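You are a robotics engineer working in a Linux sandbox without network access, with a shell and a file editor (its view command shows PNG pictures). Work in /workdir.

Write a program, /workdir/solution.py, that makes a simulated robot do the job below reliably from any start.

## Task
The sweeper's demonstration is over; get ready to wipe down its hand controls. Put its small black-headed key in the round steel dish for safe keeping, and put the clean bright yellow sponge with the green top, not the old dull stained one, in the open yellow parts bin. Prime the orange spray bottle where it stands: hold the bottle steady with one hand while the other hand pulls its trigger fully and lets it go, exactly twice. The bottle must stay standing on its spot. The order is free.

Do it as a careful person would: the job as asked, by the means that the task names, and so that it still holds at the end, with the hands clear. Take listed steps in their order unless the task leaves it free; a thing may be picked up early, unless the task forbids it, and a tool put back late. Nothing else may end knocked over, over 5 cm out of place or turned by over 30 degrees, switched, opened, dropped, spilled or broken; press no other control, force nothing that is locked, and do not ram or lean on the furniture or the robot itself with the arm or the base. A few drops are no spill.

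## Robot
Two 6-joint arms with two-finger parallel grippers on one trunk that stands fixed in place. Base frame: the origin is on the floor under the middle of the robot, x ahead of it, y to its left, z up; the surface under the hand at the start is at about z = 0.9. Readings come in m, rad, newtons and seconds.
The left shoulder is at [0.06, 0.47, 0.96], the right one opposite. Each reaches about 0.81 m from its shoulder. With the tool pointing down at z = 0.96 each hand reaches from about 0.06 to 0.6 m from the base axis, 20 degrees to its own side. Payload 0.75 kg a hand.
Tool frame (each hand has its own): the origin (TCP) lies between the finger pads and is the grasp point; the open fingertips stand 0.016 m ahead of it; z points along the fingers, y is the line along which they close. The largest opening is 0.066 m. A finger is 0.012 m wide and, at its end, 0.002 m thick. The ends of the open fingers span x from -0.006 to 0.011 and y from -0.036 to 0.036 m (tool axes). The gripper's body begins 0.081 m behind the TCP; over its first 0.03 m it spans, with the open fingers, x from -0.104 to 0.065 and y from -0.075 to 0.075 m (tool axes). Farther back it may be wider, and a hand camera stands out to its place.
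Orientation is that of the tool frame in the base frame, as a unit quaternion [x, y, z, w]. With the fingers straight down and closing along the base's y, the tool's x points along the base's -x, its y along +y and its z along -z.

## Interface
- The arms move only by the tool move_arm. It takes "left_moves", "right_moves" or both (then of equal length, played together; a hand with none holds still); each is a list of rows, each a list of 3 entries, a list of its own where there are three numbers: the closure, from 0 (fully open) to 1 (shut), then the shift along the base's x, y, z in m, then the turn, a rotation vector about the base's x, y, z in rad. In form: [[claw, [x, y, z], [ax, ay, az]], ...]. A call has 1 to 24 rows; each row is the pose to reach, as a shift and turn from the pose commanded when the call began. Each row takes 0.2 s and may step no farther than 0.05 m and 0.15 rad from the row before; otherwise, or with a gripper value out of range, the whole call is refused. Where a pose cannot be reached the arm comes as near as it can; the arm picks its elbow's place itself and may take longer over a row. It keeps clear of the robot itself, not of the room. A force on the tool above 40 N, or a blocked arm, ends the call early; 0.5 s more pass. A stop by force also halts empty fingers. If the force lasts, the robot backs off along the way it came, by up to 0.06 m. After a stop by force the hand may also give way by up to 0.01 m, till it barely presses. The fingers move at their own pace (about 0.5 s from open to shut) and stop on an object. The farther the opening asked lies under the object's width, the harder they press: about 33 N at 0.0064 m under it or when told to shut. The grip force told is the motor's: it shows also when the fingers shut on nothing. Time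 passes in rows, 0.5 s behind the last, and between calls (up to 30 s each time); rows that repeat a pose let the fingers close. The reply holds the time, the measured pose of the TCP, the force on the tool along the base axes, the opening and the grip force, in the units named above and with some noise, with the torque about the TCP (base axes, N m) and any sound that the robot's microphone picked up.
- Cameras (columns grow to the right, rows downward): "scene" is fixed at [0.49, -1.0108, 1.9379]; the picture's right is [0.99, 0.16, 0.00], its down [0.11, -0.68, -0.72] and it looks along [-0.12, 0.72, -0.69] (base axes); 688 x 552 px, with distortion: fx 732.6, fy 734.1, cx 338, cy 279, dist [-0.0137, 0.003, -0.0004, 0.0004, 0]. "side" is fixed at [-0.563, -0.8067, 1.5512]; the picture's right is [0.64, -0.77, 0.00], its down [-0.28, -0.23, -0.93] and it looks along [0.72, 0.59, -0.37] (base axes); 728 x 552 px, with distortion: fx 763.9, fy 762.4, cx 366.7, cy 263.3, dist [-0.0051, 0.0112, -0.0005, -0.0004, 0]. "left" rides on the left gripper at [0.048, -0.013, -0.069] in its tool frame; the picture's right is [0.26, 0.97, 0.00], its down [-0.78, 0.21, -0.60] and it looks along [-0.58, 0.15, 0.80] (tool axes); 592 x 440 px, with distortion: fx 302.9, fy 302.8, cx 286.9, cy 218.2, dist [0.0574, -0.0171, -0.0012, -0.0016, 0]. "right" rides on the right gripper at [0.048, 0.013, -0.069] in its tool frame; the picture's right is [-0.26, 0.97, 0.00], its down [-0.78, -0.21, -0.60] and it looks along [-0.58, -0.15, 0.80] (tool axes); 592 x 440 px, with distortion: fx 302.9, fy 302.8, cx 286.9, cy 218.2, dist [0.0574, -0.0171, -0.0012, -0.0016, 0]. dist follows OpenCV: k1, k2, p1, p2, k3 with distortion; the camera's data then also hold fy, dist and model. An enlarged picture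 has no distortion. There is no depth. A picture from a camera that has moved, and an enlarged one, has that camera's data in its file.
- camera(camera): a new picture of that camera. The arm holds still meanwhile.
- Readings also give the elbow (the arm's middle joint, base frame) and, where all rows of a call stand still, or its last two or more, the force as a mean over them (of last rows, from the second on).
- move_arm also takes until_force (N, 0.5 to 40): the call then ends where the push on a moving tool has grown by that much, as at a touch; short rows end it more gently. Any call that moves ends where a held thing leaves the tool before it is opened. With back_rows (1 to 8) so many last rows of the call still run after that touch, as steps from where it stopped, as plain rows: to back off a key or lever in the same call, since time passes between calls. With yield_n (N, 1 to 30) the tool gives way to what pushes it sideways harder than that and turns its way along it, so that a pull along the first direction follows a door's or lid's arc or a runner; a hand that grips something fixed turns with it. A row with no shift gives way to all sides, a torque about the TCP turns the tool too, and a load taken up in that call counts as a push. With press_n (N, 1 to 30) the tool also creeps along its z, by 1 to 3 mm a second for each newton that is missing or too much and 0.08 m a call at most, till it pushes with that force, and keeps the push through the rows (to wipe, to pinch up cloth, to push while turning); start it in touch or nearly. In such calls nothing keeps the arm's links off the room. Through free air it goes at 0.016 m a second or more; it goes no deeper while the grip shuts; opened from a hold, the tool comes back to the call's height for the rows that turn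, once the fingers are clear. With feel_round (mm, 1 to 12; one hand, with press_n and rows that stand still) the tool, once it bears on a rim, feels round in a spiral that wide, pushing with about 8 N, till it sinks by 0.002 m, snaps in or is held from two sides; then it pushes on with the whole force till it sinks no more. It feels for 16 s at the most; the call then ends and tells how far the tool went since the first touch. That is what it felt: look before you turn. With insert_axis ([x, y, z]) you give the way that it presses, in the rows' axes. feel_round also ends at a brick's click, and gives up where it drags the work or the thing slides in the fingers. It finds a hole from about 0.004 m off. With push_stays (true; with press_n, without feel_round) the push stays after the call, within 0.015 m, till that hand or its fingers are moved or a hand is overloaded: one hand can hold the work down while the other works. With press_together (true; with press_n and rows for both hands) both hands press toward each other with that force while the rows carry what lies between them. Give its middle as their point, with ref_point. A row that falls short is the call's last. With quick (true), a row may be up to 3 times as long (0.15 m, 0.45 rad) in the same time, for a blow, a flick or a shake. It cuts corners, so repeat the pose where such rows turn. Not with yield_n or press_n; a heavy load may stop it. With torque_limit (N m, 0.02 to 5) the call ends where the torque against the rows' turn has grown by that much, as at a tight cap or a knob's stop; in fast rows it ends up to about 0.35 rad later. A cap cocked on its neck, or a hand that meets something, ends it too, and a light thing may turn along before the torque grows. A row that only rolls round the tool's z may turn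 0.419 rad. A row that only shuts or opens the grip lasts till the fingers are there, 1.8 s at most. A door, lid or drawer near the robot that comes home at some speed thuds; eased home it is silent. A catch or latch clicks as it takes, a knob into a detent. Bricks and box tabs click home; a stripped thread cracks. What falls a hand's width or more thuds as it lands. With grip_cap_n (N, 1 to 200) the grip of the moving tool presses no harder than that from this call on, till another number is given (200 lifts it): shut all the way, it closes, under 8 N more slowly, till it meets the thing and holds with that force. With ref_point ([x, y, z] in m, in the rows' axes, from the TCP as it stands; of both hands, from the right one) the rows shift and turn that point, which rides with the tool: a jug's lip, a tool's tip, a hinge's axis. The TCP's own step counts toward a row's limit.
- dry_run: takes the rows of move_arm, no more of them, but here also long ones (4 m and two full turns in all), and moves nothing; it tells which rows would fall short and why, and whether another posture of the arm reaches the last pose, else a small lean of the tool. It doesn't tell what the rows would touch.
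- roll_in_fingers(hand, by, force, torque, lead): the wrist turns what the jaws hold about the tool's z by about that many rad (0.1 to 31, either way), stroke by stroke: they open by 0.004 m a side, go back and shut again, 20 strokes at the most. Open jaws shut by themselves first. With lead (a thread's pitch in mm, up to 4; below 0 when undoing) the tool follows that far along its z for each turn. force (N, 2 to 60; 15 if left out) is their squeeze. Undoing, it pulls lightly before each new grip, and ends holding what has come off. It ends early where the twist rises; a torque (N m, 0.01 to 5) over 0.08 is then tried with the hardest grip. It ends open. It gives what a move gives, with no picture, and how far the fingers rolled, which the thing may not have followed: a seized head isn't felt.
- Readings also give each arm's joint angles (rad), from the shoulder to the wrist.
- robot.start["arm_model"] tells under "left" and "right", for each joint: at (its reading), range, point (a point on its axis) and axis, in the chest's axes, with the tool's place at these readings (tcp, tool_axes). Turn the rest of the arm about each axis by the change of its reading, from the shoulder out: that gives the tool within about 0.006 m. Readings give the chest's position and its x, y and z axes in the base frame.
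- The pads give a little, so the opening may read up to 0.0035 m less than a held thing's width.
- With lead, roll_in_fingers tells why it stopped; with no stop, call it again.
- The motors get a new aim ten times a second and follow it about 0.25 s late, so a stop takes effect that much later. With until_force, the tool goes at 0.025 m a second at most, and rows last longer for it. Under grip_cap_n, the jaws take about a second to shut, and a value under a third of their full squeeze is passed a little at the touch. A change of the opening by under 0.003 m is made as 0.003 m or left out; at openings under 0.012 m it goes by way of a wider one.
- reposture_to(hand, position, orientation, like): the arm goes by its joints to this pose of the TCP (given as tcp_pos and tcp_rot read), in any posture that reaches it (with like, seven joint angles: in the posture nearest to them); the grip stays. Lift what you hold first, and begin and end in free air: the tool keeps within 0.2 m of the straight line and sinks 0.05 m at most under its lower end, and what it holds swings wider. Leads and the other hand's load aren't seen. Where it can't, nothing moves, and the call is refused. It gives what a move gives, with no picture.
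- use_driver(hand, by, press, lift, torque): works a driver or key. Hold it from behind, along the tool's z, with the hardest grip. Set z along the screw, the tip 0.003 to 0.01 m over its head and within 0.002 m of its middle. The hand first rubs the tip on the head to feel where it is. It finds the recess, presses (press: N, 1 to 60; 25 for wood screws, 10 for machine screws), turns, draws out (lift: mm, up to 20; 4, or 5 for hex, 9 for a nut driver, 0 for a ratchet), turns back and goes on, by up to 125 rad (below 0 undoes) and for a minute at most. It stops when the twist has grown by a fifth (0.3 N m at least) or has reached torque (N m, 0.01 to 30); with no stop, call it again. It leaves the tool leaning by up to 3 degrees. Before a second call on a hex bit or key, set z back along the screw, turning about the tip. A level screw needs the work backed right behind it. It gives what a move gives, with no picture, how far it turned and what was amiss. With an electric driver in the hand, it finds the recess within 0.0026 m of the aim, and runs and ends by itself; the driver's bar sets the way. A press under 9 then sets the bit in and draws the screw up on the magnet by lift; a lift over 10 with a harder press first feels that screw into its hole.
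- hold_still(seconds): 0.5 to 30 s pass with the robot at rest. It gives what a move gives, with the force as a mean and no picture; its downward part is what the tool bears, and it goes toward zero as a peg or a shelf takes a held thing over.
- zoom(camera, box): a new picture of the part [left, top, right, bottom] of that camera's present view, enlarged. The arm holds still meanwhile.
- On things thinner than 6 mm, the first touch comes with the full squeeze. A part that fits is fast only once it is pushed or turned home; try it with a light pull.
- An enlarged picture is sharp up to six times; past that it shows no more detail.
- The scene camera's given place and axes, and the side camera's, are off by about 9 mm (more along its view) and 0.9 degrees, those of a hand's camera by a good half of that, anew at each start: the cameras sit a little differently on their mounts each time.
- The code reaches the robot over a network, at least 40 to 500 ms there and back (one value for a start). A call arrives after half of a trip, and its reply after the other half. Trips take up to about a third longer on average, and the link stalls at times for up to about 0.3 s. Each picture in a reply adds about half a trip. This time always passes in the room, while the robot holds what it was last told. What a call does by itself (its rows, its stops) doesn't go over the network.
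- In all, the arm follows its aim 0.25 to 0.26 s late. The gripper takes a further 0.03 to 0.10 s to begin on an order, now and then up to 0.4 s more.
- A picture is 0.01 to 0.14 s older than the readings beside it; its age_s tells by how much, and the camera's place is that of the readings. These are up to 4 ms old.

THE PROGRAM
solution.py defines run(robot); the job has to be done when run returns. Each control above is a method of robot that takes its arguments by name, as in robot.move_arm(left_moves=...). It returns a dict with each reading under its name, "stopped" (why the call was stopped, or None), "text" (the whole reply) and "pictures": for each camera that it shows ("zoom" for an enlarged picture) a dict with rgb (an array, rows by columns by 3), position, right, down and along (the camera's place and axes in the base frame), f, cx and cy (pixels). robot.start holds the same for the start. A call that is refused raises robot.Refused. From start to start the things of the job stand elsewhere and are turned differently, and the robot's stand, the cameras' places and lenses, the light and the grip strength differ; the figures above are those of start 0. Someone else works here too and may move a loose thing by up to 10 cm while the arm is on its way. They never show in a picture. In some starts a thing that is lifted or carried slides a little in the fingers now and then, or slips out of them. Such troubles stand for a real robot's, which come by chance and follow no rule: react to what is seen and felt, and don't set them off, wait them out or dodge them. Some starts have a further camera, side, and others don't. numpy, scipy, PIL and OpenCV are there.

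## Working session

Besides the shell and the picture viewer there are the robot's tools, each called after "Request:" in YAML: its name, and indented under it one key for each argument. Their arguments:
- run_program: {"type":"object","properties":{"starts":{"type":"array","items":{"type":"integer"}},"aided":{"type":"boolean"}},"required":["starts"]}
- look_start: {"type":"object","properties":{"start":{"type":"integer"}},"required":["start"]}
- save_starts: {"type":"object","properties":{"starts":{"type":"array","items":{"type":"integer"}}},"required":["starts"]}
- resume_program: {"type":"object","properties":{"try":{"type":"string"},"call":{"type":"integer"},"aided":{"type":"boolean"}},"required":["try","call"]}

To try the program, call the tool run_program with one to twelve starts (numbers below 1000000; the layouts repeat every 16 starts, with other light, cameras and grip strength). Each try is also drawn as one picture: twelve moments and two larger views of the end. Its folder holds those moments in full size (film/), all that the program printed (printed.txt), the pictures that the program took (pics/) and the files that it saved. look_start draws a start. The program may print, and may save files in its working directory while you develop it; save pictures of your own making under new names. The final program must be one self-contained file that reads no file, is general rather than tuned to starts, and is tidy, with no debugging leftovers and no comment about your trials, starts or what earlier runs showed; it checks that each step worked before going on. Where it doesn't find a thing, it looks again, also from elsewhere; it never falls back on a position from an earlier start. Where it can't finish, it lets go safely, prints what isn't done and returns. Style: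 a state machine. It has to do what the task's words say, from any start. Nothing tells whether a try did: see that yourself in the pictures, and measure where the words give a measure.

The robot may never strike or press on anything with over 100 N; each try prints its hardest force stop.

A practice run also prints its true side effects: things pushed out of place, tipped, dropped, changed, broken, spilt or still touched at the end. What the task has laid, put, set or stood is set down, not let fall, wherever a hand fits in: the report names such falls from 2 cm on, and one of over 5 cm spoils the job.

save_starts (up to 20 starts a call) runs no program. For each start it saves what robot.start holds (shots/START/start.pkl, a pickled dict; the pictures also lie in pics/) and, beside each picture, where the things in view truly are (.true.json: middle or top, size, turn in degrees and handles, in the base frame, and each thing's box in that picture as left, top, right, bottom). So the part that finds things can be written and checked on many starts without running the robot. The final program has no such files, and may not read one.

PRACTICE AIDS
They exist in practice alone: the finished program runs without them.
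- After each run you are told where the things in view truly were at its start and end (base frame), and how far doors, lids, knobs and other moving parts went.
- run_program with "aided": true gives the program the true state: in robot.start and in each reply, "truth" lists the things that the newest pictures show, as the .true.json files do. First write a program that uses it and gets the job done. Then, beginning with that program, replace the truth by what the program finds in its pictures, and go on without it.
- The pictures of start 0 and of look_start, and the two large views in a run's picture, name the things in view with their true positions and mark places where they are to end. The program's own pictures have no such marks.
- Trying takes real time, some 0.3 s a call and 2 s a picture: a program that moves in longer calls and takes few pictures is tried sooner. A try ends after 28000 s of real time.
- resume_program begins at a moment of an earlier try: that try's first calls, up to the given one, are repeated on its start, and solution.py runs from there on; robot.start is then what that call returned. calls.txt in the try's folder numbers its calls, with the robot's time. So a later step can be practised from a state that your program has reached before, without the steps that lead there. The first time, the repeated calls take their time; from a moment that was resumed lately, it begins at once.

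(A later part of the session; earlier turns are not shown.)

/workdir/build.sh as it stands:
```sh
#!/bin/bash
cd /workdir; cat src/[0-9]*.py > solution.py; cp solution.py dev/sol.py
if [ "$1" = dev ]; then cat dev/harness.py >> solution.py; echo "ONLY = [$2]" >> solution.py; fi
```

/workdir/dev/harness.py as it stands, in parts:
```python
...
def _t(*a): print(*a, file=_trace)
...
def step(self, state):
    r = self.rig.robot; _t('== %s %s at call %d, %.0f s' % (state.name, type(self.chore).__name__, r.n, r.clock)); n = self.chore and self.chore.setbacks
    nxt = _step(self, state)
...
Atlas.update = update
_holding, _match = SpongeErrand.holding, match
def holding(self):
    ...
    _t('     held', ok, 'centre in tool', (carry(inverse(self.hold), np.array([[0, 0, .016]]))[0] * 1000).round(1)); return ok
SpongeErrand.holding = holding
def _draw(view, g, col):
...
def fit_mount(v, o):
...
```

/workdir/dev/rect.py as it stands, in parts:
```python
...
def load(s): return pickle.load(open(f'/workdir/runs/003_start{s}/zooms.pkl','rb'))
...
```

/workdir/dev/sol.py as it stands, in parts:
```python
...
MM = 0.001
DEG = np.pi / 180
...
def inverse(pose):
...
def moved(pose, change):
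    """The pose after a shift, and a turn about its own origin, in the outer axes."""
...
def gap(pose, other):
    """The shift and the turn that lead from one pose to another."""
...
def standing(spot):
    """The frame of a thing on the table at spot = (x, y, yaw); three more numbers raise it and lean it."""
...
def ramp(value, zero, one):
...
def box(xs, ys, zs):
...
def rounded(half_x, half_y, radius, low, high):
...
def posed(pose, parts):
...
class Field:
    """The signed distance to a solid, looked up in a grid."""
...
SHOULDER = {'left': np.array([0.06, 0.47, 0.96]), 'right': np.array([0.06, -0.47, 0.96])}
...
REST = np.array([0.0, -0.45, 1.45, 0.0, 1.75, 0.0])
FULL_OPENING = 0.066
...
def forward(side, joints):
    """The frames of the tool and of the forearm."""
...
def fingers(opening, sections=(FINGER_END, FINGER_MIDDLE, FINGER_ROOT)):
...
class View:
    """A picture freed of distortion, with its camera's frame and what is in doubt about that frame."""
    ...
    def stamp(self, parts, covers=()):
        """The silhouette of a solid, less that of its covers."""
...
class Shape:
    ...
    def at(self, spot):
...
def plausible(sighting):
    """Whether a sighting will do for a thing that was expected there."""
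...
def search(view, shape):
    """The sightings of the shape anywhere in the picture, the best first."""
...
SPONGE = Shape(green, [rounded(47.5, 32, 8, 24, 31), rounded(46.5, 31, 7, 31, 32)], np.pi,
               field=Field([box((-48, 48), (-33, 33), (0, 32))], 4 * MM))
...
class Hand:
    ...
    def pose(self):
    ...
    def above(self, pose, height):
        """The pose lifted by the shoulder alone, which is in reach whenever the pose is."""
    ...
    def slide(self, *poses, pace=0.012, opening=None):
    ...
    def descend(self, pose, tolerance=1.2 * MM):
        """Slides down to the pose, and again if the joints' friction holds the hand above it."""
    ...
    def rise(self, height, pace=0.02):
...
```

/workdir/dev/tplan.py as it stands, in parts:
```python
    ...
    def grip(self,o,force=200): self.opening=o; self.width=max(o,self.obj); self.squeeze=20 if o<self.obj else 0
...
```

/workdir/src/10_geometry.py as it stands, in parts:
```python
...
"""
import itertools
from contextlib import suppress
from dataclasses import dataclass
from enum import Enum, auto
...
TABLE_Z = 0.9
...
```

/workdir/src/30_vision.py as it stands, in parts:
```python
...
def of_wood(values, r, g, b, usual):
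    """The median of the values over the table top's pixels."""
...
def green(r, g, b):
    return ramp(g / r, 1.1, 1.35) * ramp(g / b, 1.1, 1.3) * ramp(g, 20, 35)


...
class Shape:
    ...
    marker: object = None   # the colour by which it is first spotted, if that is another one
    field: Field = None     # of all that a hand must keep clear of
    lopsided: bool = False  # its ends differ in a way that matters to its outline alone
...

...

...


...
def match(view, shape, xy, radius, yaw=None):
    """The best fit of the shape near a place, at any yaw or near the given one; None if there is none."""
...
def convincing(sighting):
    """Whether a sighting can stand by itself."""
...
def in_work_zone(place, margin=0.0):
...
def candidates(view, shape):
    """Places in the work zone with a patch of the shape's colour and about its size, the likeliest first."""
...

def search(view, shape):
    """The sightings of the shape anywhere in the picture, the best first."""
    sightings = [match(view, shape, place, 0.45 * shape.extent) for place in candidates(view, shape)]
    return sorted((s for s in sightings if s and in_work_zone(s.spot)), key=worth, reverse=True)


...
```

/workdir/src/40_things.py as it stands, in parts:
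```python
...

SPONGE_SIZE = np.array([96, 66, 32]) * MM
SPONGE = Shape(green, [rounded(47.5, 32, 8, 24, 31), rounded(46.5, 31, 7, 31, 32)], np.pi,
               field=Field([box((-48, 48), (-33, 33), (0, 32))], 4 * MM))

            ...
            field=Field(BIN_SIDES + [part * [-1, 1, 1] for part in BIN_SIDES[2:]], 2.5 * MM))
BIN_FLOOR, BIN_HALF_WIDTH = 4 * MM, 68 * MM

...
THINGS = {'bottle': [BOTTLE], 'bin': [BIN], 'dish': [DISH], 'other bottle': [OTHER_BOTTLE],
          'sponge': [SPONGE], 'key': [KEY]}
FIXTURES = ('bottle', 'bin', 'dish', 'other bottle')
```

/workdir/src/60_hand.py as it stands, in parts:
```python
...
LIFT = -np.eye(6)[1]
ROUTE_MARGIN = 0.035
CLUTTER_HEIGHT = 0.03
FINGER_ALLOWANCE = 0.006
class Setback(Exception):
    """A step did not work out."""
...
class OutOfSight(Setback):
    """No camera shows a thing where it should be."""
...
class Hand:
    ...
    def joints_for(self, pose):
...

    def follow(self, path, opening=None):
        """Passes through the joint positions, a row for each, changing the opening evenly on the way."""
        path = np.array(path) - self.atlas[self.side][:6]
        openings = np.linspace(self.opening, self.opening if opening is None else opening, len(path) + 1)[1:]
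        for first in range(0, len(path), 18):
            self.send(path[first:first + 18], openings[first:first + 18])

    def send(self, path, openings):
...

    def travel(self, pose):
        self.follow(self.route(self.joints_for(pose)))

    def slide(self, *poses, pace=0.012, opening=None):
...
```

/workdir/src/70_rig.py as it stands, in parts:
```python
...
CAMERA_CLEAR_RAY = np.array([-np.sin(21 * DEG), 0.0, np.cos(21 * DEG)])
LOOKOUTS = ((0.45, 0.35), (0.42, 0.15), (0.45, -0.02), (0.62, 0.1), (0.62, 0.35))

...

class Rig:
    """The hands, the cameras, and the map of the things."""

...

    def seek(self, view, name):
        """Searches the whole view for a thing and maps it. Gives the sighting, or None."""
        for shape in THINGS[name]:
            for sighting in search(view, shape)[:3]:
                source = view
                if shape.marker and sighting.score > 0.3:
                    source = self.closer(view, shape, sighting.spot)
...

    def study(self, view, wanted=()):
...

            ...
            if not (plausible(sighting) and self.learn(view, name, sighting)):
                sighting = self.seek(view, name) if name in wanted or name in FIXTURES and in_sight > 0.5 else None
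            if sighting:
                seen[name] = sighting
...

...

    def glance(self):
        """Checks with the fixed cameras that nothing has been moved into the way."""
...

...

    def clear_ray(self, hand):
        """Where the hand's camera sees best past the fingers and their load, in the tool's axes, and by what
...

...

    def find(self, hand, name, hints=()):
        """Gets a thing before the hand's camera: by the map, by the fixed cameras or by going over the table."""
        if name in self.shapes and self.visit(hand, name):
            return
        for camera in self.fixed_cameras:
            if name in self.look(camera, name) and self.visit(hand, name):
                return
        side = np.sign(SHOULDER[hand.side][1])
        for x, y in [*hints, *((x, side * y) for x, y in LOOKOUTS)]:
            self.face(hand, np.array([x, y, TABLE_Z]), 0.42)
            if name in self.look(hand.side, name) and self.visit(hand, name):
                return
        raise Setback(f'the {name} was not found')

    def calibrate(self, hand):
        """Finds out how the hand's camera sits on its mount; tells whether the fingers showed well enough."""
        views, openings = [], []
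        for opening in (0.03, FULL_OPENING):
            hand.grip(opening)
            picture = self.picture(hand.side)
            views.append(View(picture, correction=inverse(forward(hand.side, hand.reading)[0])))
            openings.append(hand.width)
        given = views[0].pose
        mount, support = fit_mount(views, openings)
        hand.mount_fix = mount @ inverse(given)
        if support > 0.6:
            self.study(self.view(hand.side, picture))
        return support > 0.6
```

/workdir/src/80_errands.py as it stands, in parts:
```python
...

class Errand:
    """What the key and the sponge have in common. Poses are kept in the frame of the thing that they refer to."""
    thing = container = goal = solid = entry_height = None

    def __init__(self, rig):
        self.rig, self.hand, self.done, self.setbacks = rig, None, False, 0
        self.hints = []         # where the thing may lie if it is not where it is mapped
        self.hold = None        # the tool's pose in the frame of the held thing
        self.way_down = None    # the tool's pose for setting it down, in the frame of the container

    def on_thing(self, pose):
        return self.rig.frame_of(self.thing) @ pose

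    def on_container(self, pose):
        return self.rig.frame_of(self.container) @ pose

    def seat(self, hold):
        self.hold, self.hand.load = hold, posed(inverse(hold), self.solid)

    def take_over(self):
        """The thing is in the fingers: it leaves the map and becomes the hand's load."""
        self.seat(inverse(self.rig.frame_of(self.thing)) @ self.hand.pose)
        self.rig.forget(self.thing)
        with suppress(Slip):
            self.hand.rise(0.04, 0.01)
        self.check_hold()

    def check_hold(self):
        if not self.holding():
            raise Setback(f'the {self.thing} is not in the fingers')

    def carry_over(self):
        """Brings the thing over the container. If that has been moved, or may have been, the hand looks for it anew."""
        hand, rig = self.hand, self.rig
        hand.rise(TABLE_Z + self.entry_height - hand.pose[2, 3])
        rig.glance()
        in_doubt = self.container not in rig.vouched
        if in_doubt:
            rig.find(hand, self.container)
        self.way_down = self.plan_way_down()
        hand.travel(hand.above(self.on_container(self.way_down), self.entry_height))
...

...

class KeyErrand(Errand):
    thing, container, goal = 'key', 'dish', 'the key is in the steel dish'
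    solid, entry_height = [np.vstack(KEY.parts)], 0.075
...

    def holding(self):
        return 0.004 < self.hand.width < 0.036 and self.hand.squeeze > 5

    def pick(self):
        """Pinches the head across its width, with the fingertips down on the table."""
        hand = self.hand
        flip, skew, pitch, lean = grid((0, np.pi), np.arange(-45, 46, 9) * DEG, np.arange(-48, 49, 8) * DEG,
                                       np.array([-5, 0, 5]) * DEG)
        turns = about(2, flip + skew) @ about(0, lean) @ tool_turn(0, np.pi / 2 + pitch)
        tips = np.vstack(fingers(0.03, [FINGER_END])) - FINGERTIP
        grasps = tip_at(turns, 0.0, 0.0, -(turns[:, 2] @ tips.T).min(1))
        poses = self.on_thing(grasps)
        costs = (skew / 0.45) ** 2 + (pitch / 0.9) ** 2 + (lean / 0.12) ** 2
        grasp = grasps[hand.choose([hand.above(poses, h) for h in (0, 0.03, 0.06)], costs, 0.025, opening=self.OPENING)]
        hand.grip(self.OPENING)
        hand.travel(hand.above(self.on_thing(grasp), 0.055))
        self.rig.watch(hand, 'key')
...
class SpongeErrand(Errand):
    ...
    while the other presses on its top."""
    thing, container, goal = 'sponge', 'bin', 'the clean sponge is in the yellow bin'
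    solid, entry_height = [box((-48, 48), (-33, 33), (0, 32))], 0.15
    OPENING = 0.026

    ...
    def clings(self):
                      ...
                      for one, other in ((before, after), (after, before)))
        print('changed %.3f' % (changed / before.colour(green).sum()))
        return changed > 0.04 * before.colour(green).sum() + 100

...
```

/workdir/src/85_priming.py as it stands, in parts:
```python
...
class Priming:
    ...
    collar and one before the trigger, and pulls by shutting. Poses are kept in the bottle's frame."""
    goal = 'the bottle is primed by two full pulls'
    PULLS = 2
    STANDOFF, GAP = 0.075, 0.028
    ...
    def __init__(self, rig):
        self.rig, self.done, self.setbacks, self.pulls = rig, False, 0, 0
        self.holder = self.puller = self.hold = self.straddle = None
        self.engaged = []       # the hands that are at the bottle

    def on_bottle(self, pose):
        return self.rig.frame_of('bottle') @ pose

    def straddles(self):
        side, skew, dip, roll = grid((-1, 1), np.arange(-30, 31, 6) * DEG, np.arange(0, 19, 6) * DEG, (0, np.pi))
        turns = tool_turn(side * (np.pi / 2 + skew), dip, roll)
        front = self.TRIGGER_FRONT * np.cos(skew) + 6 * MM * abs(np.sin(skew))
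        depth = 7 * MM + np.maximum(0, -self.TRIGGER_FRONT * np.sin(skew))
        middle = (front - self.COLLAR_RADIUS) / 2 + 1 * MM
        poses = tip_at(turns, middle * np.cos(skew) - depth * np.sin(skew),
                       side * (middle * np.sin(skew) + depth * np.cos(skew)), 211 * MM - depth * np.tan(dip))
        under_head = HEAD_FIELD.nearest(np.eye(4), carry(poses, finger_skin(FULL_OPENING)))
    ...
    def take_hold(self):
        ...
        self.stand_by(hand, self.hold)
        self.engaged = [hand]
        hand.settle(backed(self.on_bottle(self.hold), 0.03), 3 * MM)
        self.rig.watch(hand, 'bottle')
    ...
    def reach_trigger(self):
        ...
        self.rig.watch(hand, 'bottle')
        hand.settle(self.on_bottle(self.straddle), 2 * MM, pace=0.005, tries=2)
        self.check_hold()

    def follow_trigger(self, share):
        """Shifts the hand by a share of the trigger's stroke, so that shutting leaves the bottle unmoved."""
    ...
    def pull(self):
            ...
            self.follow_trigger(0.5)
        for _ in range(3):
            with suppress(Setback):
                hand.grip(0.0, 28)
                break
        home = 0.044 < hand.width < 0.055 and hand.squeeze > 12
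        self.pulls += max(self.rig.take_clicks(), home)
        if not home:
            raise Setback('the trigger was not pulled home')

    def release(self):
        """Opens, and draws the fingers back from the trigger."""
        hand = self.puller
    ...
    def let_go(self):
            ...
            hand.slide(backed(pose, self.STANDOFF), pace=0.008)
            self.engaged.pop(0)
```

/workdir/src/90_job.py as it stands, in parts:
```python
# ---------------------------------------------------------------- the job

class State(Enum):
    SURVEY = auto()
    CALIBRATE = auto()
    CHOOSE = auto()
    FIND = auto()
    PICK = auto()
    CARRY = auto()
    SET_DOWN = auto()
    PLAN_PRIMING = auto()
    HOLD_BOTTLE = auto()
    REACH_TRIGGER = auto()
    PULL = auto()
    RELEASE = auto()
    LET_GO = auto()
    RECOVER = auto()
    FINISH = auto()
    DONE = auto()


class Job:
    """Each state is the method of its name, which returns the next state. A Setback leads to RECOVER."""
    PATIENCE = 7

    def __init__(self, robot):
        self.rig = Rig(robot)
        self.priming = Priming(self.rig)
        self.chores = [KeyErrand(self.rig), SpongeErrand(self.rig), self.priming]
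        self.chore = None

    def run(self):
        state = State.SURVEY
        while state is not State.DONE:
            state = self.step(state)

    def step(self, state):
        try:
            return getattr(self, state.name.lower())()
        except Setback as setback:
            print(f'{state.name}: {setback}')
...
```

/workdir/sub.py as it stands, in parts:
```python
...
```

```bash
cd /workdir && python3 summ.py 0 | cut -c1-120; python3 - <<'E'
import pickle,json,glob,numpy as np
from PIL import Image
ims=[]
for s in range(16):
    d=pickle.load(open(f'shots/{s}/start.pkl','rb'))
    for cam in d['pictures']:
        f=glob.glob(f'shots/{s}/pics/*{cam}.true.json')[0]
        for t in json.load(open(f))['things']:
            if ('old' in t['name'] or 'worn' in t['name'] or 'used' in t['name']) and len(ims)<16:
                l,tp,r,bt=map(int,t['box']); c=d['pictures'][cam]['rgb'][max(tp-6,0):bt+6,max(l-6,0):r+6]
                if min(c.shape[:2])<22: continue
                m=np.median(c[c.shape[0]//3:c.shape[0]//2+1,c.shape[1]//3:2*c.shape[1]//3+1].reshape(-1,3),0)+1
                print(s,cam,t['name'],t['centre'],m,'g/r %.2f g/b %.2f'%(m[1]/m[0],m[1]/m[2])); ims.append(np.array(Image.fromarray(c).resize((160,120))))
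if ims: Image.fromarray(np.hstack(ims[:8])).save('/tmp/m.png')
E
```

```text
== 0 ['scene', 'right', 'left', 'side'] [ 0.49   -1.0108  1.9379] (552, 688, 3) [0.3, 0.47, 1.1578] [0.3006, -0.4703, 1.
    degreaser spray [0.574, 0.002, 1.035] [0.111, 0.058, 0.27] -62.0 0 [0.9, 1.17]  
    degreaser spray trigger [0.557, 0.035, 1.125]      [[0.554, 0.041, 1.12]]
    glass cleaner spray [0.62, -0.52, 1.035] [0.111, 0.058, 0.27] 20.0 0 [0.9, 1.17]  
    glass cleaner spray trigger [0.586, -0.533, 1.125]      [[0.579, -0.535, 1.12]]
    measuring jug [0.64, 0.52, 0.972] [0.173, 0.12, 0.145] -80.0 0 [0.9, 1.045]  [[0.654, 0.441, 0.98]]
    parts bin [0.404, -0.361, 0.962] [0.15, 0.235, 0.125] 154.0 0 [0.9, 1.025]  [[0.454, -0.258, 0.965]]
    sponge [0.35, -0.114, 0.916]     [[0.388, -0.153, 0.929], [0.4, -0.094, 0.903], [0.312, -0.075, 0.903], [0.3, -0.134
    steel parts dish [0.366, 0.245, 0.921] [0.15, 0.146, 0.042] 78.0 0 [0.9, 0.942]  
    sweeper key [0.37, 0.099, 0.903] [0.026, 0.006, 0.05] -180.0 90 [0.9, 0.906]  
```

```bash
cd /workdir && python3 summ.py $(seq 0 15) | grep -E "==|jug|dish|glass cleaner spray \[" | cut -c1-70 | awk '/==/{printf "\n%s ", $2; next}{sub(/^ +/,""); split($0,a,"]"); printf "%s] %s | ", a[1], a[3]}'; echo; python3 - <<'E'
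import pickle
from PIL import Image
d=pickle.load(open('/workdir/shots/3/start.pkl','rb'))
import numpy as np
a=d['pictures']['right']['rgb']; print(a.shape)
c=a[330:420,330:420]; Image.fromarray(c).resize((450,450)).save('/tmp/m.png')
E
```

```text
0 glass cleaner spray [0.62, -0.52, 1.035]  20.0 | measuring jug [0.64, 0.52, 0.972]  -80.0 0 [0. | steel parts dish [0.366, 0.245, 0.921]  78.0 0 | 
1 glass cleaner spray [0.62, -0.42, 1.035]  20.0 | measuring jug [0.64, 0.62, 0.972]  -80.0 0 [0. | steel parts dish [0.463, 0.348, 0.921]  -165.0 | 
2 glass cleaner spray [0.62, -0.52, 1.035]  20.0 | measuring jug [0.64, 0.52, 0.972]  -80.0 0 [0. | steel parts dish [0.434, 0.299, 0.921]  72.0 0 | 
3 steel parts dish [0.512, 0.304, 0.921]  32.0 0 | 
4 steel parts dish [0.518, 0.282, 0.921]  -136.0 | 
5 steel parts dish [0.556, 0.337, 0.921]  154.0  | 
6 steel parts dish [0.571, 0.182, 0.921]  5.0 0  | 
7 glass cleaner spray [0.67, -0.42, 1.035]  20.0 | steel parts dish [0.521, 0.302, 0.921]  3.0 0  | 
8 steel parts dish [0.562, 0.313, 0.921]  -66.0  | 
9 glass cleaner spray [0.62, -0.42, 1.035]  20.0 | steel parts dish [0.413, 0.364, 0.921]  -42.0  | 
10 glass cleaner spray [0.67, -0.37, 1.035]  20.0 | steel parts dish [0.545, 0.459, 0.921]  165.0  | 
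11 steel parts dish [0.557, 0.464, 0.921]  -149.0 | 
12 steel parts dish [0.585, 0.321, 0.921]  -169.0 | 
13 glass cleaner spray [0.67, -0.47, 1.035]  20.0 | measuring jug [0.69, 0.57, 0.972]  -80.0 0 [0. | steel parts dish [0.527, 0.328, 0.921]  -158.0 | 
14 steel parts dish [0.591, 0.278, 0.921]  134.0  | 
15 glass cleaner spray [0.67, -0.37, 1.035]  20.0 | steel parts dish [0.526, 0.262, 0.921]  91.0 0 | 
(440, 592, 3)
```

View /workdir/start0/pics/000_scene.png

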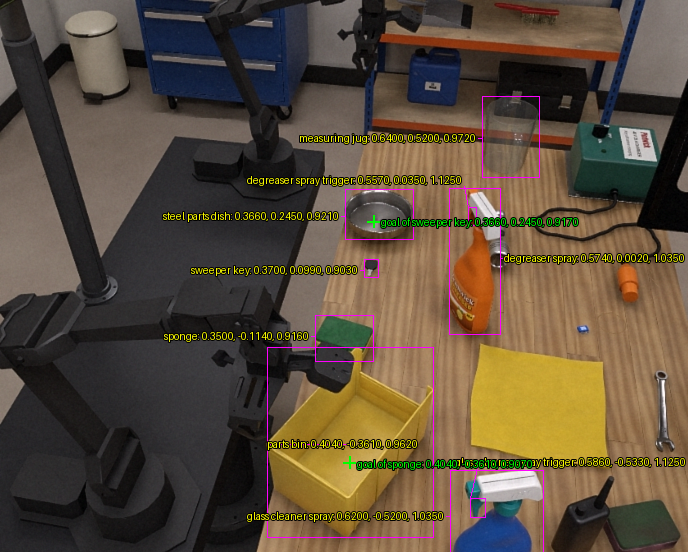

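```bash
cd /workdir && python3 - <<'E'
import sys; sys.path.insert(0,'dev')
import pickle,json,glob
import sol
from sol import *
from PIL import Image
sol.WORK_ZONE=((0.2,1.3),(-0.9,0.9))
tiles=[]
for s in range(16):
    d=pickle.load(open(f'shots/{s}/start.pkl','rb'))
    for cam in ('scene','right','side'):
        if cam not in d['pictures']: continue
        v=View(d['pictures'][cam]); v.doubt=np.diag([.01]*3+[.012]*3)**2
        for g in search(v,SPONGE):
            if g.score<0.5: continue
            top=v.stamp(SPONGE.at(g.spot)[0])>0
            body=(v.stamp(posed(standing(g.spot),[rounded(47,32,8,2,22)]))>0)&~(cv2.dilate(top.astype(np.uint8),np.ones((3,3)))>0)
            t=np.median(v.rgb[top],0); b=np.median(v.rgb[body],0) if body.sum() else np.ones(3)
            print(s,cam,g.spot[:2].round(2),'%.2f %.2f'%(g.score,g.seen),t.astype(int),'g/r %.2f g/b %.2f |'%(t[1]/t[0],t[1]/t[2]),body.sum(),b.astype(int),'g/r %.2f b/g %.2f r/top %.1f'%(b[1]/b[0],b[2]/b[1],b[0]/t[1]))
E
```

```text
0 scene [ 0.35 -0.1 ] 0.82 1.00 [52 93 62] g/r 1.79 g/b 1.50 | 356 [55 53 52] g/r 0.96 b/g 0.98 r/top 0.6
0 side [ 0.38 -0.09] 0.98 1.00 [ 76 112  89] g/r 1.46 g/b 1.26 | 623 [122 103  46] g/r 0.85 b/g 0.45 r/top 1.1
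1 scene [ 0.51 -0.08] 0.97 1.00 [46 91 61] g/r 1.97 g/b 1.49 | 240 [113  92  40] g/r 0.81 b/g 0.44 r/top 1.2
1 side [ 0.51 -0.1 ] 0.95 1.00 [59 86 66] g/r 1.44 g/b 1.29 | 449 [84 64 22] g/r 0.76 b/g 0.36 r/top 1.0
1 side [ 0.94 -0.85] 0.79 0.46 [24 37 16] g/r 1.54 g/b 2.24 | 190 [14 14 13] g/r 0.99 b/g 0.96 r/top 0.4
2 scene [ 0.41 -0.11] 0.99 1.00 [55 98 61] g/r 1.77 g/b 1.59 | 128 [112  86  39] g/r 0.77 b/g 0.46 r/top 1.1
3 scene [ 0.58 -0.17] 1.00 1.00 [40 86 54] g/r 2.15 g/b 1.59 | 175 [114  97  49] g/r 0.85 b/g 0.51 r/top 1.3
3 side [ 0.23 -0.65] 0.79 1.00 [42 60 31] g/r 1.41 g/b 1.89 | 169 [26 26 23] g/r 1.00 b/g 0.90 r/top 0.4
3 side [ 0.56 -0.81] 0.66 1.00 [62 79 50] g/r 1.27 g/b 1.58 | 131 [196 165 133] g/r 0.84 b/g 0.81 r/top 2.5
3 side [ 0.42 -0.7 ] 0.62 0.98 [58 71 50] g/r 1.22 g/b 1.41 | 152 [92 70 54] g/r 0.76 b/g 0.77 r/top 1.3
4 scene [ 0.57 -0.2 ] 0.96 1.00 [52 86 58] g/r 1.64 g/b 1.48 | 425 [98 74 26] g/r 0.76 b/g 0.36 r/top 1.1
5 scene [ 0.45 -0.23] 0.99 1.00 [56 99 71] g/r 1.78 g/b 1.39 | 252 [100  82  33] g/r 0.81 b/g 0.40 r/top 1.0
6 scene [ 0.42 -0.15] 0.97 1.00 [41 87 54] g/r 2.11 g/b 1.61 | 234 [122 100  43] g/r 0.82 b/g 0.43 r/top 1.4
6 side [ 1.09 -0.73] 0.85 0.92 [52 68 47] g/r 1.32 g/b 1.46 | 370 [18 22 16] g/r 1.23 b/g 0.74 r/top 0.3
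6 side [ 0.99 -0.47] 0.66 0.73 [30 43 26] g/r 1.40 g/b 1.64 | 412 [149 129 104] g/r 0.87 b/g 0.81 r/top 3.5
6 side [ 0.84 -0.49] 0.60 0.99 [38 47 34] g/r 1.25 g/b 1.40 | 345 [170 142 110] g/r 0.84 b/g 0.78 r/top 3.6
7 scene [ 0.5 -0.1] 0.99 1.00 [51 94 63] g/r 1.82 g/b 1.49 | 137 [109  87  38] g/r 0.80 b/g 0.44 r/top 1.2
7 side [ 0.81 -0.62] 0.54 0.74 [32 48 22] g/r 1.48 g/b 2.17 | 227 [26 29 21] g/r 1.10 b/g 0.73 r/top 0.5
8 scene [ 0.5  -0.16] 0.99 1.00 [46 91 56] g/r 1.97 g/b 1.60 | 65 [121  99  49] g/r 0.82 b/g 0.50 r/top 1.3
8 side [ 0.48 -0.16] 0.59 1.00 [ 96 125  99] g/r 1.30 g/b 1.26 | 886 [141 110  44] g/r 0.78 b/g 0.41 r/top 1.1
9 scene [ 0.48 -0.09] 0.99 1.00 [49 90 57] g/r 1.84 g/b 1.58 | 582 [130 104  44] g/r 0.80 b/g 0.42 r/top 1.4
9 side [ 0.5  -0.07] 0.94 1.00 [60 92 68] g/r 1.54 g/b 1.36 | 439 [94 75 28] g/r 0.80 b/g 0.37 r/top 1.0
10 scene [ 0.49 -0.05] 0.99 1.00 [47 85 51] g/r 1.82 g/b 1.66 | 95 [104  76  31] g/r 0.74 b/g 0.41 r/top 1.2
10 side [0.9  0.59] 0.70 0.39 [31 50 38] g/r 1.61 g/b 1.29 | 347 [25 35 27] g/r 1.43 b/g 0.78 r/top 0.5
11 scene [ 0.52 -0.03] 0.98 1.00 [51 87 56] g/r 1.71 g/b 1.56 | 117 [106  78  30] g/r 0.74 b/g 0.39 r/top 1.2
11 side [ 0.53 -0.05] 0.74 1.00 [ 80 104  81] g/r 1.29 g/b 1.27 | 455 [106  82  32] g/r 0.78 b/g 0.39 r/top 1.0
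12 scene [ 0.59 -0.11] 0.99 1.00 [51 95 60] g/r 1.85 g/b 1.58 | 213 [138 110  51] g/r 0.80 b/g 0.46 r/top 1.5
12 side [ 0.58 -0.11] 0.99 1.00 [58 89 63] g/r 1.52 g/b 1.40 | 540 [106  80  30] g/r 0.76 b/g 0.38 r/top 1.2
13 scene [ 0.44 -0.03] 0.66 1.00 [51 92 61] g/r 1.79 g/b 1.49 | 298 [122  85  32] g/r 0.70 b/g 0.38 r/top 1.3
14 scene [ 0.61 -0.15] 0.99 1.00 [52 95 64] g/r 1.81 g/b 1.48 | 213 [102  80  30] g/r 0.78 b/g 0.38 r/top 1.1
```

```bash
cd /workdir && python3 - <<'E'
from sub import *
f='src/30_vision.py'
sub(f,"""    return ramp(g / r, 1.1, 1.35) * ramp(g / b, 1.1, 1.3) * ramp(g, 20, 35)
""","""    return ramp(g / r, 1.1, 1.35) * ramp(g / b, 1.1, 1.3) * ramp(g - np.maximum(r, b), 3, 7)


def foam(r, g, b):
    return ramp(g / r, 0.6, 0.68) * ramp(g / r, 1.1, 1.0) * ramp(b / g / of_wood(b / g, r, g, b, 0.7), 0.92, 0.8)
""")
sub(f,"""    field: Field = None     # of all""","""    trim: tuple = None      # a second colour that it has to show, and the parts of that colour
    field: Field = None     # of all""")
sub(f,"""def search(view, shape):
    \"\"\"The sightings of the shape anywhere in the picture, the best first.\"\"\"
    sightings = [match(view, shape, place, 0.45 * shape.extent) for place in candidates(view, shape)]
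    return sorted((s for s in sightings if s and in_work_zone(s.spot)), key=worth, reverse=True)
""","""def trimmed(view, sighting):
    \"\"\"Whether the thing has its second colour, as far as that part of it is in sight.\"\"\"
    if sighting.shape.trim is None:
        return True
    colour, parts = sighting.shape.trim
    patch = view.stamp(posed(standing(sighting.spot), parts), sighting.shape.at(sighting.spot)[0]) > view.blocked
    return patch.sum() < 40 or view.colour(colour)[patch].mean() > 0.25


def search(view, shape):
    \"\"\"The sightings of the shape anywhere in the picture, the best first.\"\"\"
    sightings = [match(view, shape, place, 0.45 * shape.extent) for place in candidates(view, shape)]
    return sorted((s for s in sightings if s and in_work_zone(s.spot) and trimmed(view, s)), key=worth, reverse=True)
""")
f='src/40_things.py'
sub(f,"""               field=Field([box((-48, 48), (-33, 33), (0, 32))], 4 * MM))""","""               trim=(foam, [rounded(47.5, 32, 8, 1, 24)]), field=Field([SPONGE_BLOCK], 4 * MM))""")
sub(f,"SPONGE_SIZE = np.array([96, 66, 32]) * MM\n","SPONGE_SIZE, SPONGE_BLOCK = np.array([96, 66, 32]) * MM, box((-48, 48), (-33, 33), (0, 32))\n")
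sub(f,"BIN_FLOOR, BIN_HALF_WIDTH = 4 * MM, 68 * MM","BIN_FLOOR = 4 * MM")

f='src/60_hand.py'
sub(f,"""    def follow(self, path, opening=None):
        \"\"\"Passes through the joint positions, a row for each, changing the opening evenly on the way.\"\"\"
        path = np.array(path) - self.atlas[self.side][:6]
        openings = np.linspace(self.opening, self.opening if opening is None else opening, len(path) + 1)[1:]
        for first in range(0, len(path), 18):
            self.send(path[first:first + 18], openings[first:first + 18])
""","""    def follow(self, path, opening=None):
        \"\"\"Passes through the joint positions, a row for each, changing the opening evenly on the way.\"\"\"
        path = np.array(path) - self.atlas[self.side][:6]
        openings = np.linspace(self.opening, self.opening if opening is None else opening, len(path) + 1)[1:]
        for first in range(0, len(path), LEG):
            self.send(path[first:first + LEG], openings[first:first + LEG])
""")
sub(f,"""    def travel(self, pose):
        self.follow(self.route(self.joints_for(pose)))
""","""    def go(self, joints):
        \"\"\"Takes a clear route to the joint positions, and checks after each leg that nothing has been moved.\"\"\"
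        path = self.route(joints)
        for leg in np.array_split(path, len(path) // LEG + 1) if len(path) else ():
            self.follow(leg)
            self.rig.glance()

    def travel(self, pose):
        self.go(self.joints_for(pose))

    def rest(self):
        if abs(self.joints - REST).max() > 0.2:
            self.go(REST)
""")
sub(f,"ROUTE_MARGIN = 0.035\n","LEG = 18                # rows to a call\nROUTE_MARGIN = 0.035\n")

f='src/70_rig.py'
sub(f,"""    def seek(self, view, name):
        \"\"\"Searches the whole view for a thing and maps it. Gives the sighting, or None.\"\"\"
        for shape in THINGS[name]:
            for sighting in search(view, shape)[:3]:
                source = view
""","""    def seek(self, view, name, anywhere):
        \"\"\"Searches the view for a thing, anywhere or as far as it may have been moved, and maps it.\"\"\"
        for shape in THINGS[name]:
            for sighting in search(view, shape)[:3]:
                if not anywhere and np.linalg.norm(sighting.spot[:2] - self.atlas[name][:2]) > MOVING_RANGE:
                    continue
                source = view
""")
sub(f,"""                sighting = self.seek(view, name) if name in wanted or name in FIXTURES and in_sight > 0.5 else None
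""","""                missed = name in wanted or name in FIXTURES and in_sight > 0.5
                sighting = self.seek(view, name, name in wanted or name not in self.shapes) if missed else None
""")
sub(f,"LOOKOUTS = ","MOVING_RANGE = 0.16\nLOOKOUTS = ")
between(f,"    def glance(self):","    def clear_ray",'''    def layout(self):
        return {name: self.atlas[name][:2] for name in self.vouched & set(FIXTURES)}

    def check_layout(self, layout):
        for name, place in layout.items():
            if name not in self.vouched and np.linalg.norm(self.atlas[name][:2] - place) > 0.02:
                raise Setback(f'the {name} has been moved')

    def glance(self):
        """Checks with the fixed cameras that nothing has been moved into the way."""
        layout = self.layout()
        for camera in self.fixed_cameras:
            seen = self.look(camera)
            if all(convincing(seen.get(name)) for name in FIXTURES[:3]):
                break
        self.check_layout(layout)

    def watch(self, hand, name, cameras=(), good=plausible):
        """Looks at a thing that the hand is closing in on; it has to be about where it was."""
        before = inverse(hand.pose) @ self.frame_of(name)
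        if not any(good(self.look(camera, name).get(name)) for camera in (hand.side, *cameras)):
            raise OutOfSight(f'the {name} is not to be seen')
        change = gap(before, inverse(hand.pose) @ self.frame_of(name))
        if np.linalg.norm(change[:3]) > 0.02 or np.linalg.norm(change[3:]) > 12 * DEG:
            raise Setback(f'the {name} is not where it was')

''')
E
grep -n "def learn" -A22 src/70_rig.py | head -5
```

```text
73:    def learn(self, view, name, sighting):
74-        """Adds a sighting to the map, unless it disagrees with it; a convincing one is then entered anew."""
75-        shape, origin = sighting.shape, standing(sighting.spot)[:3, 3]
76-        shake = motion_at(origin) @ own_motions(view.pose) * PICTURE_ERROR
77-        stretch = motion_at(origin)[:, :3] @ (origin - view.pose[:3, 3]) * 0.01
```

```bash
cd /workdir && python3 - <<'E'
from sub import *
f='src/70_rig.py'
between(f,"    def layout(self):","    def watch(",'''    def glance(self):
        """Checks with the fixed cameras that nothing has been moved into the way."""
        before = {name: self.atlas[name][:2] for name in FIXTURES if name in self.shapes}
        for camera in self.fixed_cameras:
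            seen = self.look(camera)
            if all(convincing(seen.get(name)) for name in FIXTURES[:3]):
                break
        for name, place in before.items():
            if np.linalg.norm(self.atlas[name][:2] - place) > 0.025:
                raise Setback(f'the {name} has been moved')

''')
between(f,"    def find(self, hand, name, hints=()):",None,'''    def find(self, hand, name, hints=()):
        """Gets a thing before the hand's camera: by the map, by the fixed cameras or by going over the table."""
        if name in self.shapes and self.visit(hand, name):
            return
        for camera in self.fixed_cameras:
            if name in self.look(camera, name) and self.visit(hand, name):
                return
        for place in [*hints, *lookouts(hand)]:
            self.face(hand, np.append(place, TABLE_Z), 0.42)
            if name in self.look(hand.side, name) and self.visit(hand, name):
                return
        raise Setback(f'the {name} was not found')

    def calibrate(self, hand):
        """Finds out how the hand's camera sits on its mount; tells whether the fingers showed well enough."""
        views, openings = [], []
        for opening in (0.03, FULL_OPENING):
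            hand.grip(opening)
            picture = self.picture(hand.side)
            views.append(View(picture, correction=inverse(forward(hand.side, hand.reading)[0])))
            openings.append(hand.width)
        given = views[0].pose
        mount, support = fit_mount(views, openings)
        hand.mount_fix = mount @ inverse(given)
        if support > 0.6:
            self.study(self.view(hand.side, picture))
        return support > 0.6


''')
sub(f,"class Rig:",'''def lookouts(hand):
    """Places on the table for a hand to look at, from its own side inwards."""
    return np.array(LOOKOUTS) * [1, np.sign(SHOULDER[hand.side][1])]


class Rig:''')

f='src/80_errands.py'
between(f,"class Errand:","class KeyErrand",'''class Errand:
    """What the key and the sponge have in common. Poses are kept in the frame of the thing that they refer to."""
    thing = container = side = solid = entry_height = None

    def __init__(self, rig):
        self.rig, self.hand, self.done = rig, rig.hands[self.side], False
        self.hints = []         # where the thing may lie if it is not where it is mapped
        self.taken_at = None    # the tool's pose when it took the thing
        self.hold = None        # the tool's pose in the frame of the held thing
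        self.way_down = None    # the tool's pose for setting it down, in the frame of the container

    def faults(self):
        return [] if self.done else [f'the {self.thing} is not in the {self.container}']

    def on_thing(self, pose):
        return self.rig.frame_of(self.thing) @ pose

    def on_container(self, pose):
        return self.rig.frame_of(self.container) @ pose

    def seat(self, hold):
        self.hold, self.hand.load = hold, posed(inverse(hold), self.solid)

    def take_over(self):
        """The thing is in the fingers: it leaves the map and becomes the hand's load."""
        self.seat(inverse(self.rig.frame_of(self.thing)) @ self.hand.pose)
        self.rig.forget(self.thing)
        with suppress(Slip):
            self.hand.rise(0.04, 0.01)
        self.check_hold()

    def check_hold(self):
        if not self.holding():
            raise Setback(f'the {self.thing} is not in the fingers')

    def carry_over(self):
        """Brings the thing over the container. If that has been moved, or may have been, the hand looks for it anew."""
        hand, rig = self.hand, self.rig
        hand.rise(TABLE_Z + self.entry_height - hand.pose[2, 3])
        rig.glance()
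        in_doubt = self.container not in rig.vouched
        if in_doubt:
            rig.find(hand, self.container)
        self.way_down = self.plan_way_down()
        hand.travel(hand.above(self.on_container(self.way_down), self.entry_height))
        self.check_hold()
        try:
            rig.watch(hand, self.container, rig.fixed_cameras, convincing)
        except OutOfSight:
            if not in_doubt:
                rig.vouched.discard(self.container)
                raise

    def put_back(self):
        """Takes the held thing down to the table where it came from."""
        hand = self.hand
        hand.travel(hand.above(self.taken_at, 0.04))
        hand.slide(self.taken_at, pace=0.006)

    def let_go(self):
        """Opens the fingers and lifts them clear of whatever they may be among."""
        hand = self.hand
        if hand.load:
            self.hints, hand.load = [hand.pose[:2, 3]], []
        hand.grip(FULL_OPENING)
        hand.rise(TABLE_Z + self.entry_height - hand.pose[2, 3])


''')
sub(f,"thing, container, goal = 'key', 'dish', 'the key is in the steel dish'","thing, container, side = 'key', 'dish', 'left'")
sub(f,"""    thing, container, goal = 'sponge', 'bin', 'the clean sponge is in the yellow bin'
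    solid, entry_height = [box((-48, 48), (-33, 33), (0, 32))], 0.15
""","""    thing, container, side = 'sponge', 'bin', 'right'
    solid, entry_height = [SPONGE_BLOCK], 0.15
""")
between(f,'''    def holding(self):
        """Fits the sponge''',"    def pick(self):\n        hand = self.hand\n        face",'''    def holding(self):
        return self.hand.width < 0.04 and self.hand.squeeze > 2.5

    def check_hold(self):
        """Also fits the sponge to the hand's picture, which tells how it now sits in the fingers."""
        super().check_hold()
        hand, level = self.hand, standing(np.zeros(3))
        view = self.rig.view(hand.side, past_load=False)
        view.pose = level @ self.hold @ inverse(hand.pose) @ view.pose
        slack = own_motions(level) * ([12 * MM] * 3 + [12 * DEG] * 3)
        view.doubt = slack @ slack.T
        sighting = match(view, SPONGE, np.zeros(2), 0.025, 0.0)
        if plausible(sighting):
            self.seat(inverse(standing(sighting.spot)) @ level @ self.hold)

''')
sub(f,"""        with suppress(Slip):
            hand.slide(hand.above(down, 0.02), down, pace=0.008)
            hand.descend(down, 2 * MM)
        hand.grip(FULL_OPENING)
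        hand.load = []
        hand.rise(0.03, 0.01)
        if self.clings():
            raise Setback('the sponge clings to the fingers')
        hand.rise(self.entry_height - 0.04)
""","""        for _ in range(3):
            with suppress(Slip):
                hand.slide(hand.above(down, 0.02), down, pace=0.008)
                hand.descend(down, 2 * MM)
            hand.grip(FULL_OPENING)
            hand.load = []
            hand.rise(0.03, 0.01)
            if not self.clings():
                break
        hand.rise(self.entry_height - 0.04)
""")
sub(f,"        print('changed %.3f' % (changed / before.colour(green).sum()))\n","")

f='src/85_priming.py'
sub(f,"    goal = 'the bottle is primed by two full pulls'\n","")
sub(f,"""        self.rig, self.done, self.setbacks, self.pulls = rig, False, 0, 0
""","""        self.rig, self.pulls = rig, 0
""")
sub(f,"""        self.engaged = []       # the hands that are at the bottle
""","""        self.engaged = []       # the hands that are at the bottle
        self.spot = None        # where the bottle stood when it was taken hold of
        self.unmoved = True

    @property
    def done(self):
        return self.pulls >= self.PULLS

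    def faults(self):
        checks = {f'the trigger was pulled {self.pulls} times, not {self.PULLS}': self.pulls == self.PULLS,
                  'the bottle is not seen standing on its spot': self.unmoved}
        return [fault for fault, passed in checks.items() if not passed]
""")
sub(f,"""        self.engaged = [hand]
""","""        self.engaged, self.spot = [hand], self.rig.atlas['bottle']
""")
sub(f,"""pace=0.005, tries=2)
        self.check_hold()
""","""pace=0.005, tries=2)
        self.check_hold()
        self.pulls += self.rig.take_clicks()
""")
between(f,"            self.engaged.pop(0)\n",None,'''            self.engaged.pop(0)
            self.pulls += self.rig.take_clicks()

    def check_bottle(self):
        rig = self.rig
        seen = any('bottle' in rig.look(camera, 'bottle') for camera in (self.holder.side, *rig.fixed_cameras))
        self.unmoved = seen and np.linalg.norm(rig.atlas['bottle'][:2] - self.spot[:2]) < 0.03


''')

open('src/90_job.py','w').write('''# ---------------------------------------------------------------- the job

class State(Enum):
    SURVEY = auto()
    CALIBRATE = auto()
    CHOOSE = auto()
    FIND = auto()
    PICK = auto()
    CARRY = auto()
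    SET_DOWN = auto()
    PUT_BACK = auto()
    PLAN_PRIMING = auto()
    HOLD_BOTTLE = auto()
    REACH_TRIGGER = auto()
    PULL = auto()
    RELEASE = auto()
    LET_GO = auto()
    RECOVER = auto()
    GIVE_UP = auto()
    REPORT = auto()
    DONE = auto()


class Job:
    """Each state is the method of its name, which returns the next state. A Setback leads to RECOVER."""
    PATIENCE = 7    # setbacks after which a chore is left; twice as many end the job

    def __init__(self, robot):
        self.rig = Rig(robot)
        self.priming = Priming(self.rig)
        self.chores = [KeyErrand(self.rig), SpongeErrand(self.rig), self.priming]
        self.chore, self.setbacks = None, Counter()

    def run(self):
        state = State.SURVEY
        while state is not State.DONE:
            state = self.step(state)

    def step(self, state):
        try:
            return getattr(self, state.name.lower())()
        except Setback as setback:
            print(f'{state.name}: {setback}')
            self.setbacks[self.chore] += 1
            return State.RECOVER if self.setbacks[self.chore] < 2 * self.PATIENCE else State.GIVE_UP

    def worth_trying(self, chore):
        return not chore.done and self.setbacks[chore] < self.PATIENCE

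    def survey(self):
        rig = self.rig
        for camera in rig.fixed_cameras:
            rig.study(rig.view(camera, rig.robot.start['pictures'][camera]), {'sponge'} - set(rig.shapes))
        return State.CALIBRATE

    def calibrate(self):
        """Where the fingers do not stand out from what lies behind them, the hand tries again over the table."""
        for hand in self.rig.hands.values():
            for place in lookouts(hand)[:3]:
                if self.rig.calibrate(hand):
                    break
                self.rig.face(hand, np.append(place, TABLE_Z), 0.3)
        return State.CHOOSE

    def choose(self):
        chore = next(filter(self.worth_trying, self.chores), None)
        if chore is not self.chore:
            for hand in self.rig.hands.values():
                hand.rest()
        if chore is None:
            return State.REPORT
        self.chore = chore
        return State.PLAN_PRIMING if chore is self.priming else State.FIND

    def find(self):
        """Looks into the container, and for the thing if it is not there."""
        rig, errand = self.rig, self.chore
        if 'bottle' not in rig.shapes:
            rig.find(errand.hand, 'bottle')
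        rig.find(errand.hand, errand.container)
        errand.done = errand.lies_inside(rig.view(errand.side))
        if errand.done:
            return State.CHOOSE
        rig.find(errand.hand, errand.thing, errand.hints)
        return State.PICK

    def pick(self):
        self.chore.pick()
        return State.CARRY

    def carry(self):
        self.chore.carry_over()
        return State.SET_DOWN

    def set_down(self):
        self.chore.set_down()
        self.chore.let_go()
        return State.FIND

    def put_back(self):
        self.chore.put_back()
        self.chore.let_go()
        return State.CHOOSE

    def plan_priming(self):
        for hand in self.rig.hands.values():
            hand.rest()
        for hand in self.rig.hands.values():
            self.rig.find(hand, 'bottle')
            hand.rest()
        self.priming.plan()
        return State.HOLD_BOTTLE

    def hold_bottle(self):
        self.priming.take_hold()
        return State.REACH_TRIGGER

    def reach_trigger(self):
        self.priming.reach_trigger()
        return State.LET_GO if self.priming.done else State.PULL

    def pull(self):
        self.priming.pull()
        return State.RELEASE

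    def release(self):
        self.priming.release()
        return State.LET_GO if self.priming.done else State.REACH_TRIGGER

    def let_go(self):
        if self.priming.engaged:
            self.priming.let_go()
            self.priming.check_bottle()
        return State.CHOOSE

    def recover(self):
        if self.chore is None:
            return State.CALIBRATE
        if self.chore is self.priming:
            return State.LET_GO
        if self.chore.hand.load and self.chore.holding():
            return State.CARRY if self.worth_trying(self.chore) else State.PUT_BACK
        self.chore.let_go()
        return State.CHOOSE

    def give_up(self):
        for hand in self.rig.hands.values():
            with suppress(Setback):
                hand.grip(FULL_OPENING)
                hand.load = []
                hand.rest()
        return State.REPORT

    def report(self):
        faults = [fault for chore in self.chores for fault in chore.faults()]
        print('Not done: ' + '; '.join(faults) if faults else 'The job is done.')
        return State.DONE


def run(robot):
    Job(robot).run()
''')
sub('src/10_geometry.py',"import itertools\n","import itertools\nfrom collections import Counter\n")

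f='dev/harness.py'
sub(f,"; n = self.chore and self.chore.setbacks","")
sub(f,"_holding, _match = SpongeErrand.holding, match","_holding, _match = SpongeErrand.check_hold, match")
sub(f,"SpongeErrand.holding = holding","""SpongeErrand.check_hold = holding
_clings = SpongeErrand.clings
def clings(self):
    c = _clings(self); _t('     clings', c); return c
SpongeErrand.clings = clings
def _inside(cls):
    f = cls.lies_inside
    def g(self, view):
        c = f(self, view); _t('     inside', c); return c
    cls.lies_inside = g
_inside(KeyErrand); _inside(SpongeErrand)""")
E
grep -n "def let_go" -A8 src/80_errands.py; grep -n "hand.rise(self.entry_height" src/80_errands.py; cat dev/tplan.py | head -50
```

```text
62:    def let_go(self):
63-        """Opens the fingers and lifts them clear of whatever they may be among."""
64-        hand = self.hand
65-        if hand.load:
66-            self.hints, hand.load = [hand.pose[:2, 3]], []
67-        hand.grip(FULL_OPENING)
68-        hand.rise(TABLE_Z + self.entry_height - hand.pose[2, 3])
69-
70-
119:        hand.rise(self.entry_height)
215:        hand.rise(self.entry_height - 0.04)
"""plans everything on true maps with a kinematic stand-in"""
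import sys,time,traceback
from fakebot import *
import sol
def dry(n,T2=None):
    rig,T=rig_for(n); out=[]
    if T2:
        for k,sp in T2.items(): rig.atlas.put(k,sp,(.002,.002,.01))
    rig.watch=lambda *a: None; rig.glance=lambda: None; rig.vouched={'bin','dish'}; rig.picture=lambda *a: None; SpongeErrand.holding=lambda s:True; SpongeErrand.clings=lambda s:False
    def grip(self,o,force=200): self.opening=o; self.width=max(o,self.obj); self.squeeze=20 if o<self.obj else 0
    Hand.grip=grip
    R=Hand.ranked
    def ranked(self,stages,costs,margin,count=1,**c):
        f=R(self,stages,costs,margin,count,**c)
        if f and count==1 and len(stages)>1:
            q=self.joints_for(np.array(stages)[:,f[0][1]]); out.append('%.1f/%.1f c%.0f e%.2f'%(f[0][0],costs[f[0][1]],self.clearance(q,**c).min()*1000,q[:,2].min()))
        return f
    Hand.ranked=ranked; t=time.time()
    for E,side,w in ((KeyErrand,'left',.025),(SpongeErrand,"right",.026)):
        e=E(rig); h=e.hand=rig.hands[side]; h.obj=w
        try:
            for nm in (e.container,e.thing):
                sh=rig.shapes[nm]; rig.face(h,np.append(rig.atlas[nm][:2],TABLE_Z+sh.middle),0.14+0.9*sh.extent)
            e.pick(); e.carry_over(); h.obj=0; h.check=1; e.check_hold=lambda:None; e.set_down()
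        except Setback as s: out.append(str(s))
        h.load=[]; h.reading=REST.copy(); out.append('|')
    p=Priming(rig)
    try:
        p.plan(); az=lambda P:np.arctan2(P[1,2],P[0,2])/DEG; dip=lambda P:-np.arcsin(P[2,2])/DEG
        ap=ARM_FIELDS[0].nearest(p.hold,carry(p.straddle,np.vstack([HAND_SKIN,finger_skin(.066)])))
        out.append('pull %s az %.0f dip %.0f cam %s; hold az %.0f dip %.0f z %.0f cam %s apart %.0f'%(p.puller.side[0],az(p.straddle),dip(p.straddle),'du'[int(p.straddle[2,0]>0)],az(p.hold),dip(p.hold),p.hold[2,3]*1000,'du'[int(p.hold[2,0]>0)],ap*1000))
        p.holder.obj=.037; p.puller.obj=.05; p.take_hold(); p.reach_trigger(); out.append('e%.2f %.2f w%.2f %.2f'%(p.puller.joints[2],p.holder.joints[2],p.puller.joints[4],p.holder.joints[4])); p.pull(); p.release(); p.let_go()
        for h in rig.hands.values(): h.follow(h.route(REST))
    except Setback as s: out.append(str(s))
    Hand.ranked=R
    print(n,*out,'%.1fs'%(time.time()-t))
if __name__=='__main__':
    for n in map(int,sys.argv[1:]): dry(n)
```

```bash
cd /workdir && python3 - <<'E'
from sub import *
sub('src/80_errands.py',"        hand.rise(self.entry_height - 0.04)\n","")
sub('dev/tplan.py',"SpongeErrand.holding=lambda s:True;","SpongeErrand.check_hold=lambda s:True;")
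sub('dev/tplan.py',"e.set_down()","e.set_down(); e.let_go()")
E
./build.sh dev && python3 -m pyflakes dev/sol.py 2>/dev/null; cd dev && python3 tplan.py 4 11; cd ..
```

```text
4 0.1/0.0 c45 e1.07 0.1/0.0 c25 e1.39 | 0.8/0.4 c17 e1.33 2.2/1.8 c19 e1.64 | pull r az 90 dip 6 cam u; hold az -20 dip -0 z 150 cam d apart 29 e0.82 0.94 w1.27 0.77 5.4s
11 0.2/0.1 c25 e1.37 0.2/0.0 c18 e1.35 | 1.5/0.2 c15 e0.73 1.6/1.0 c17 e0.92 | pull l az -114 dip 6 cam d; hold az -50 dip -0 z 150 cam d apart 20 e1.63 0.60 w1.15 0.51 2.0s
```

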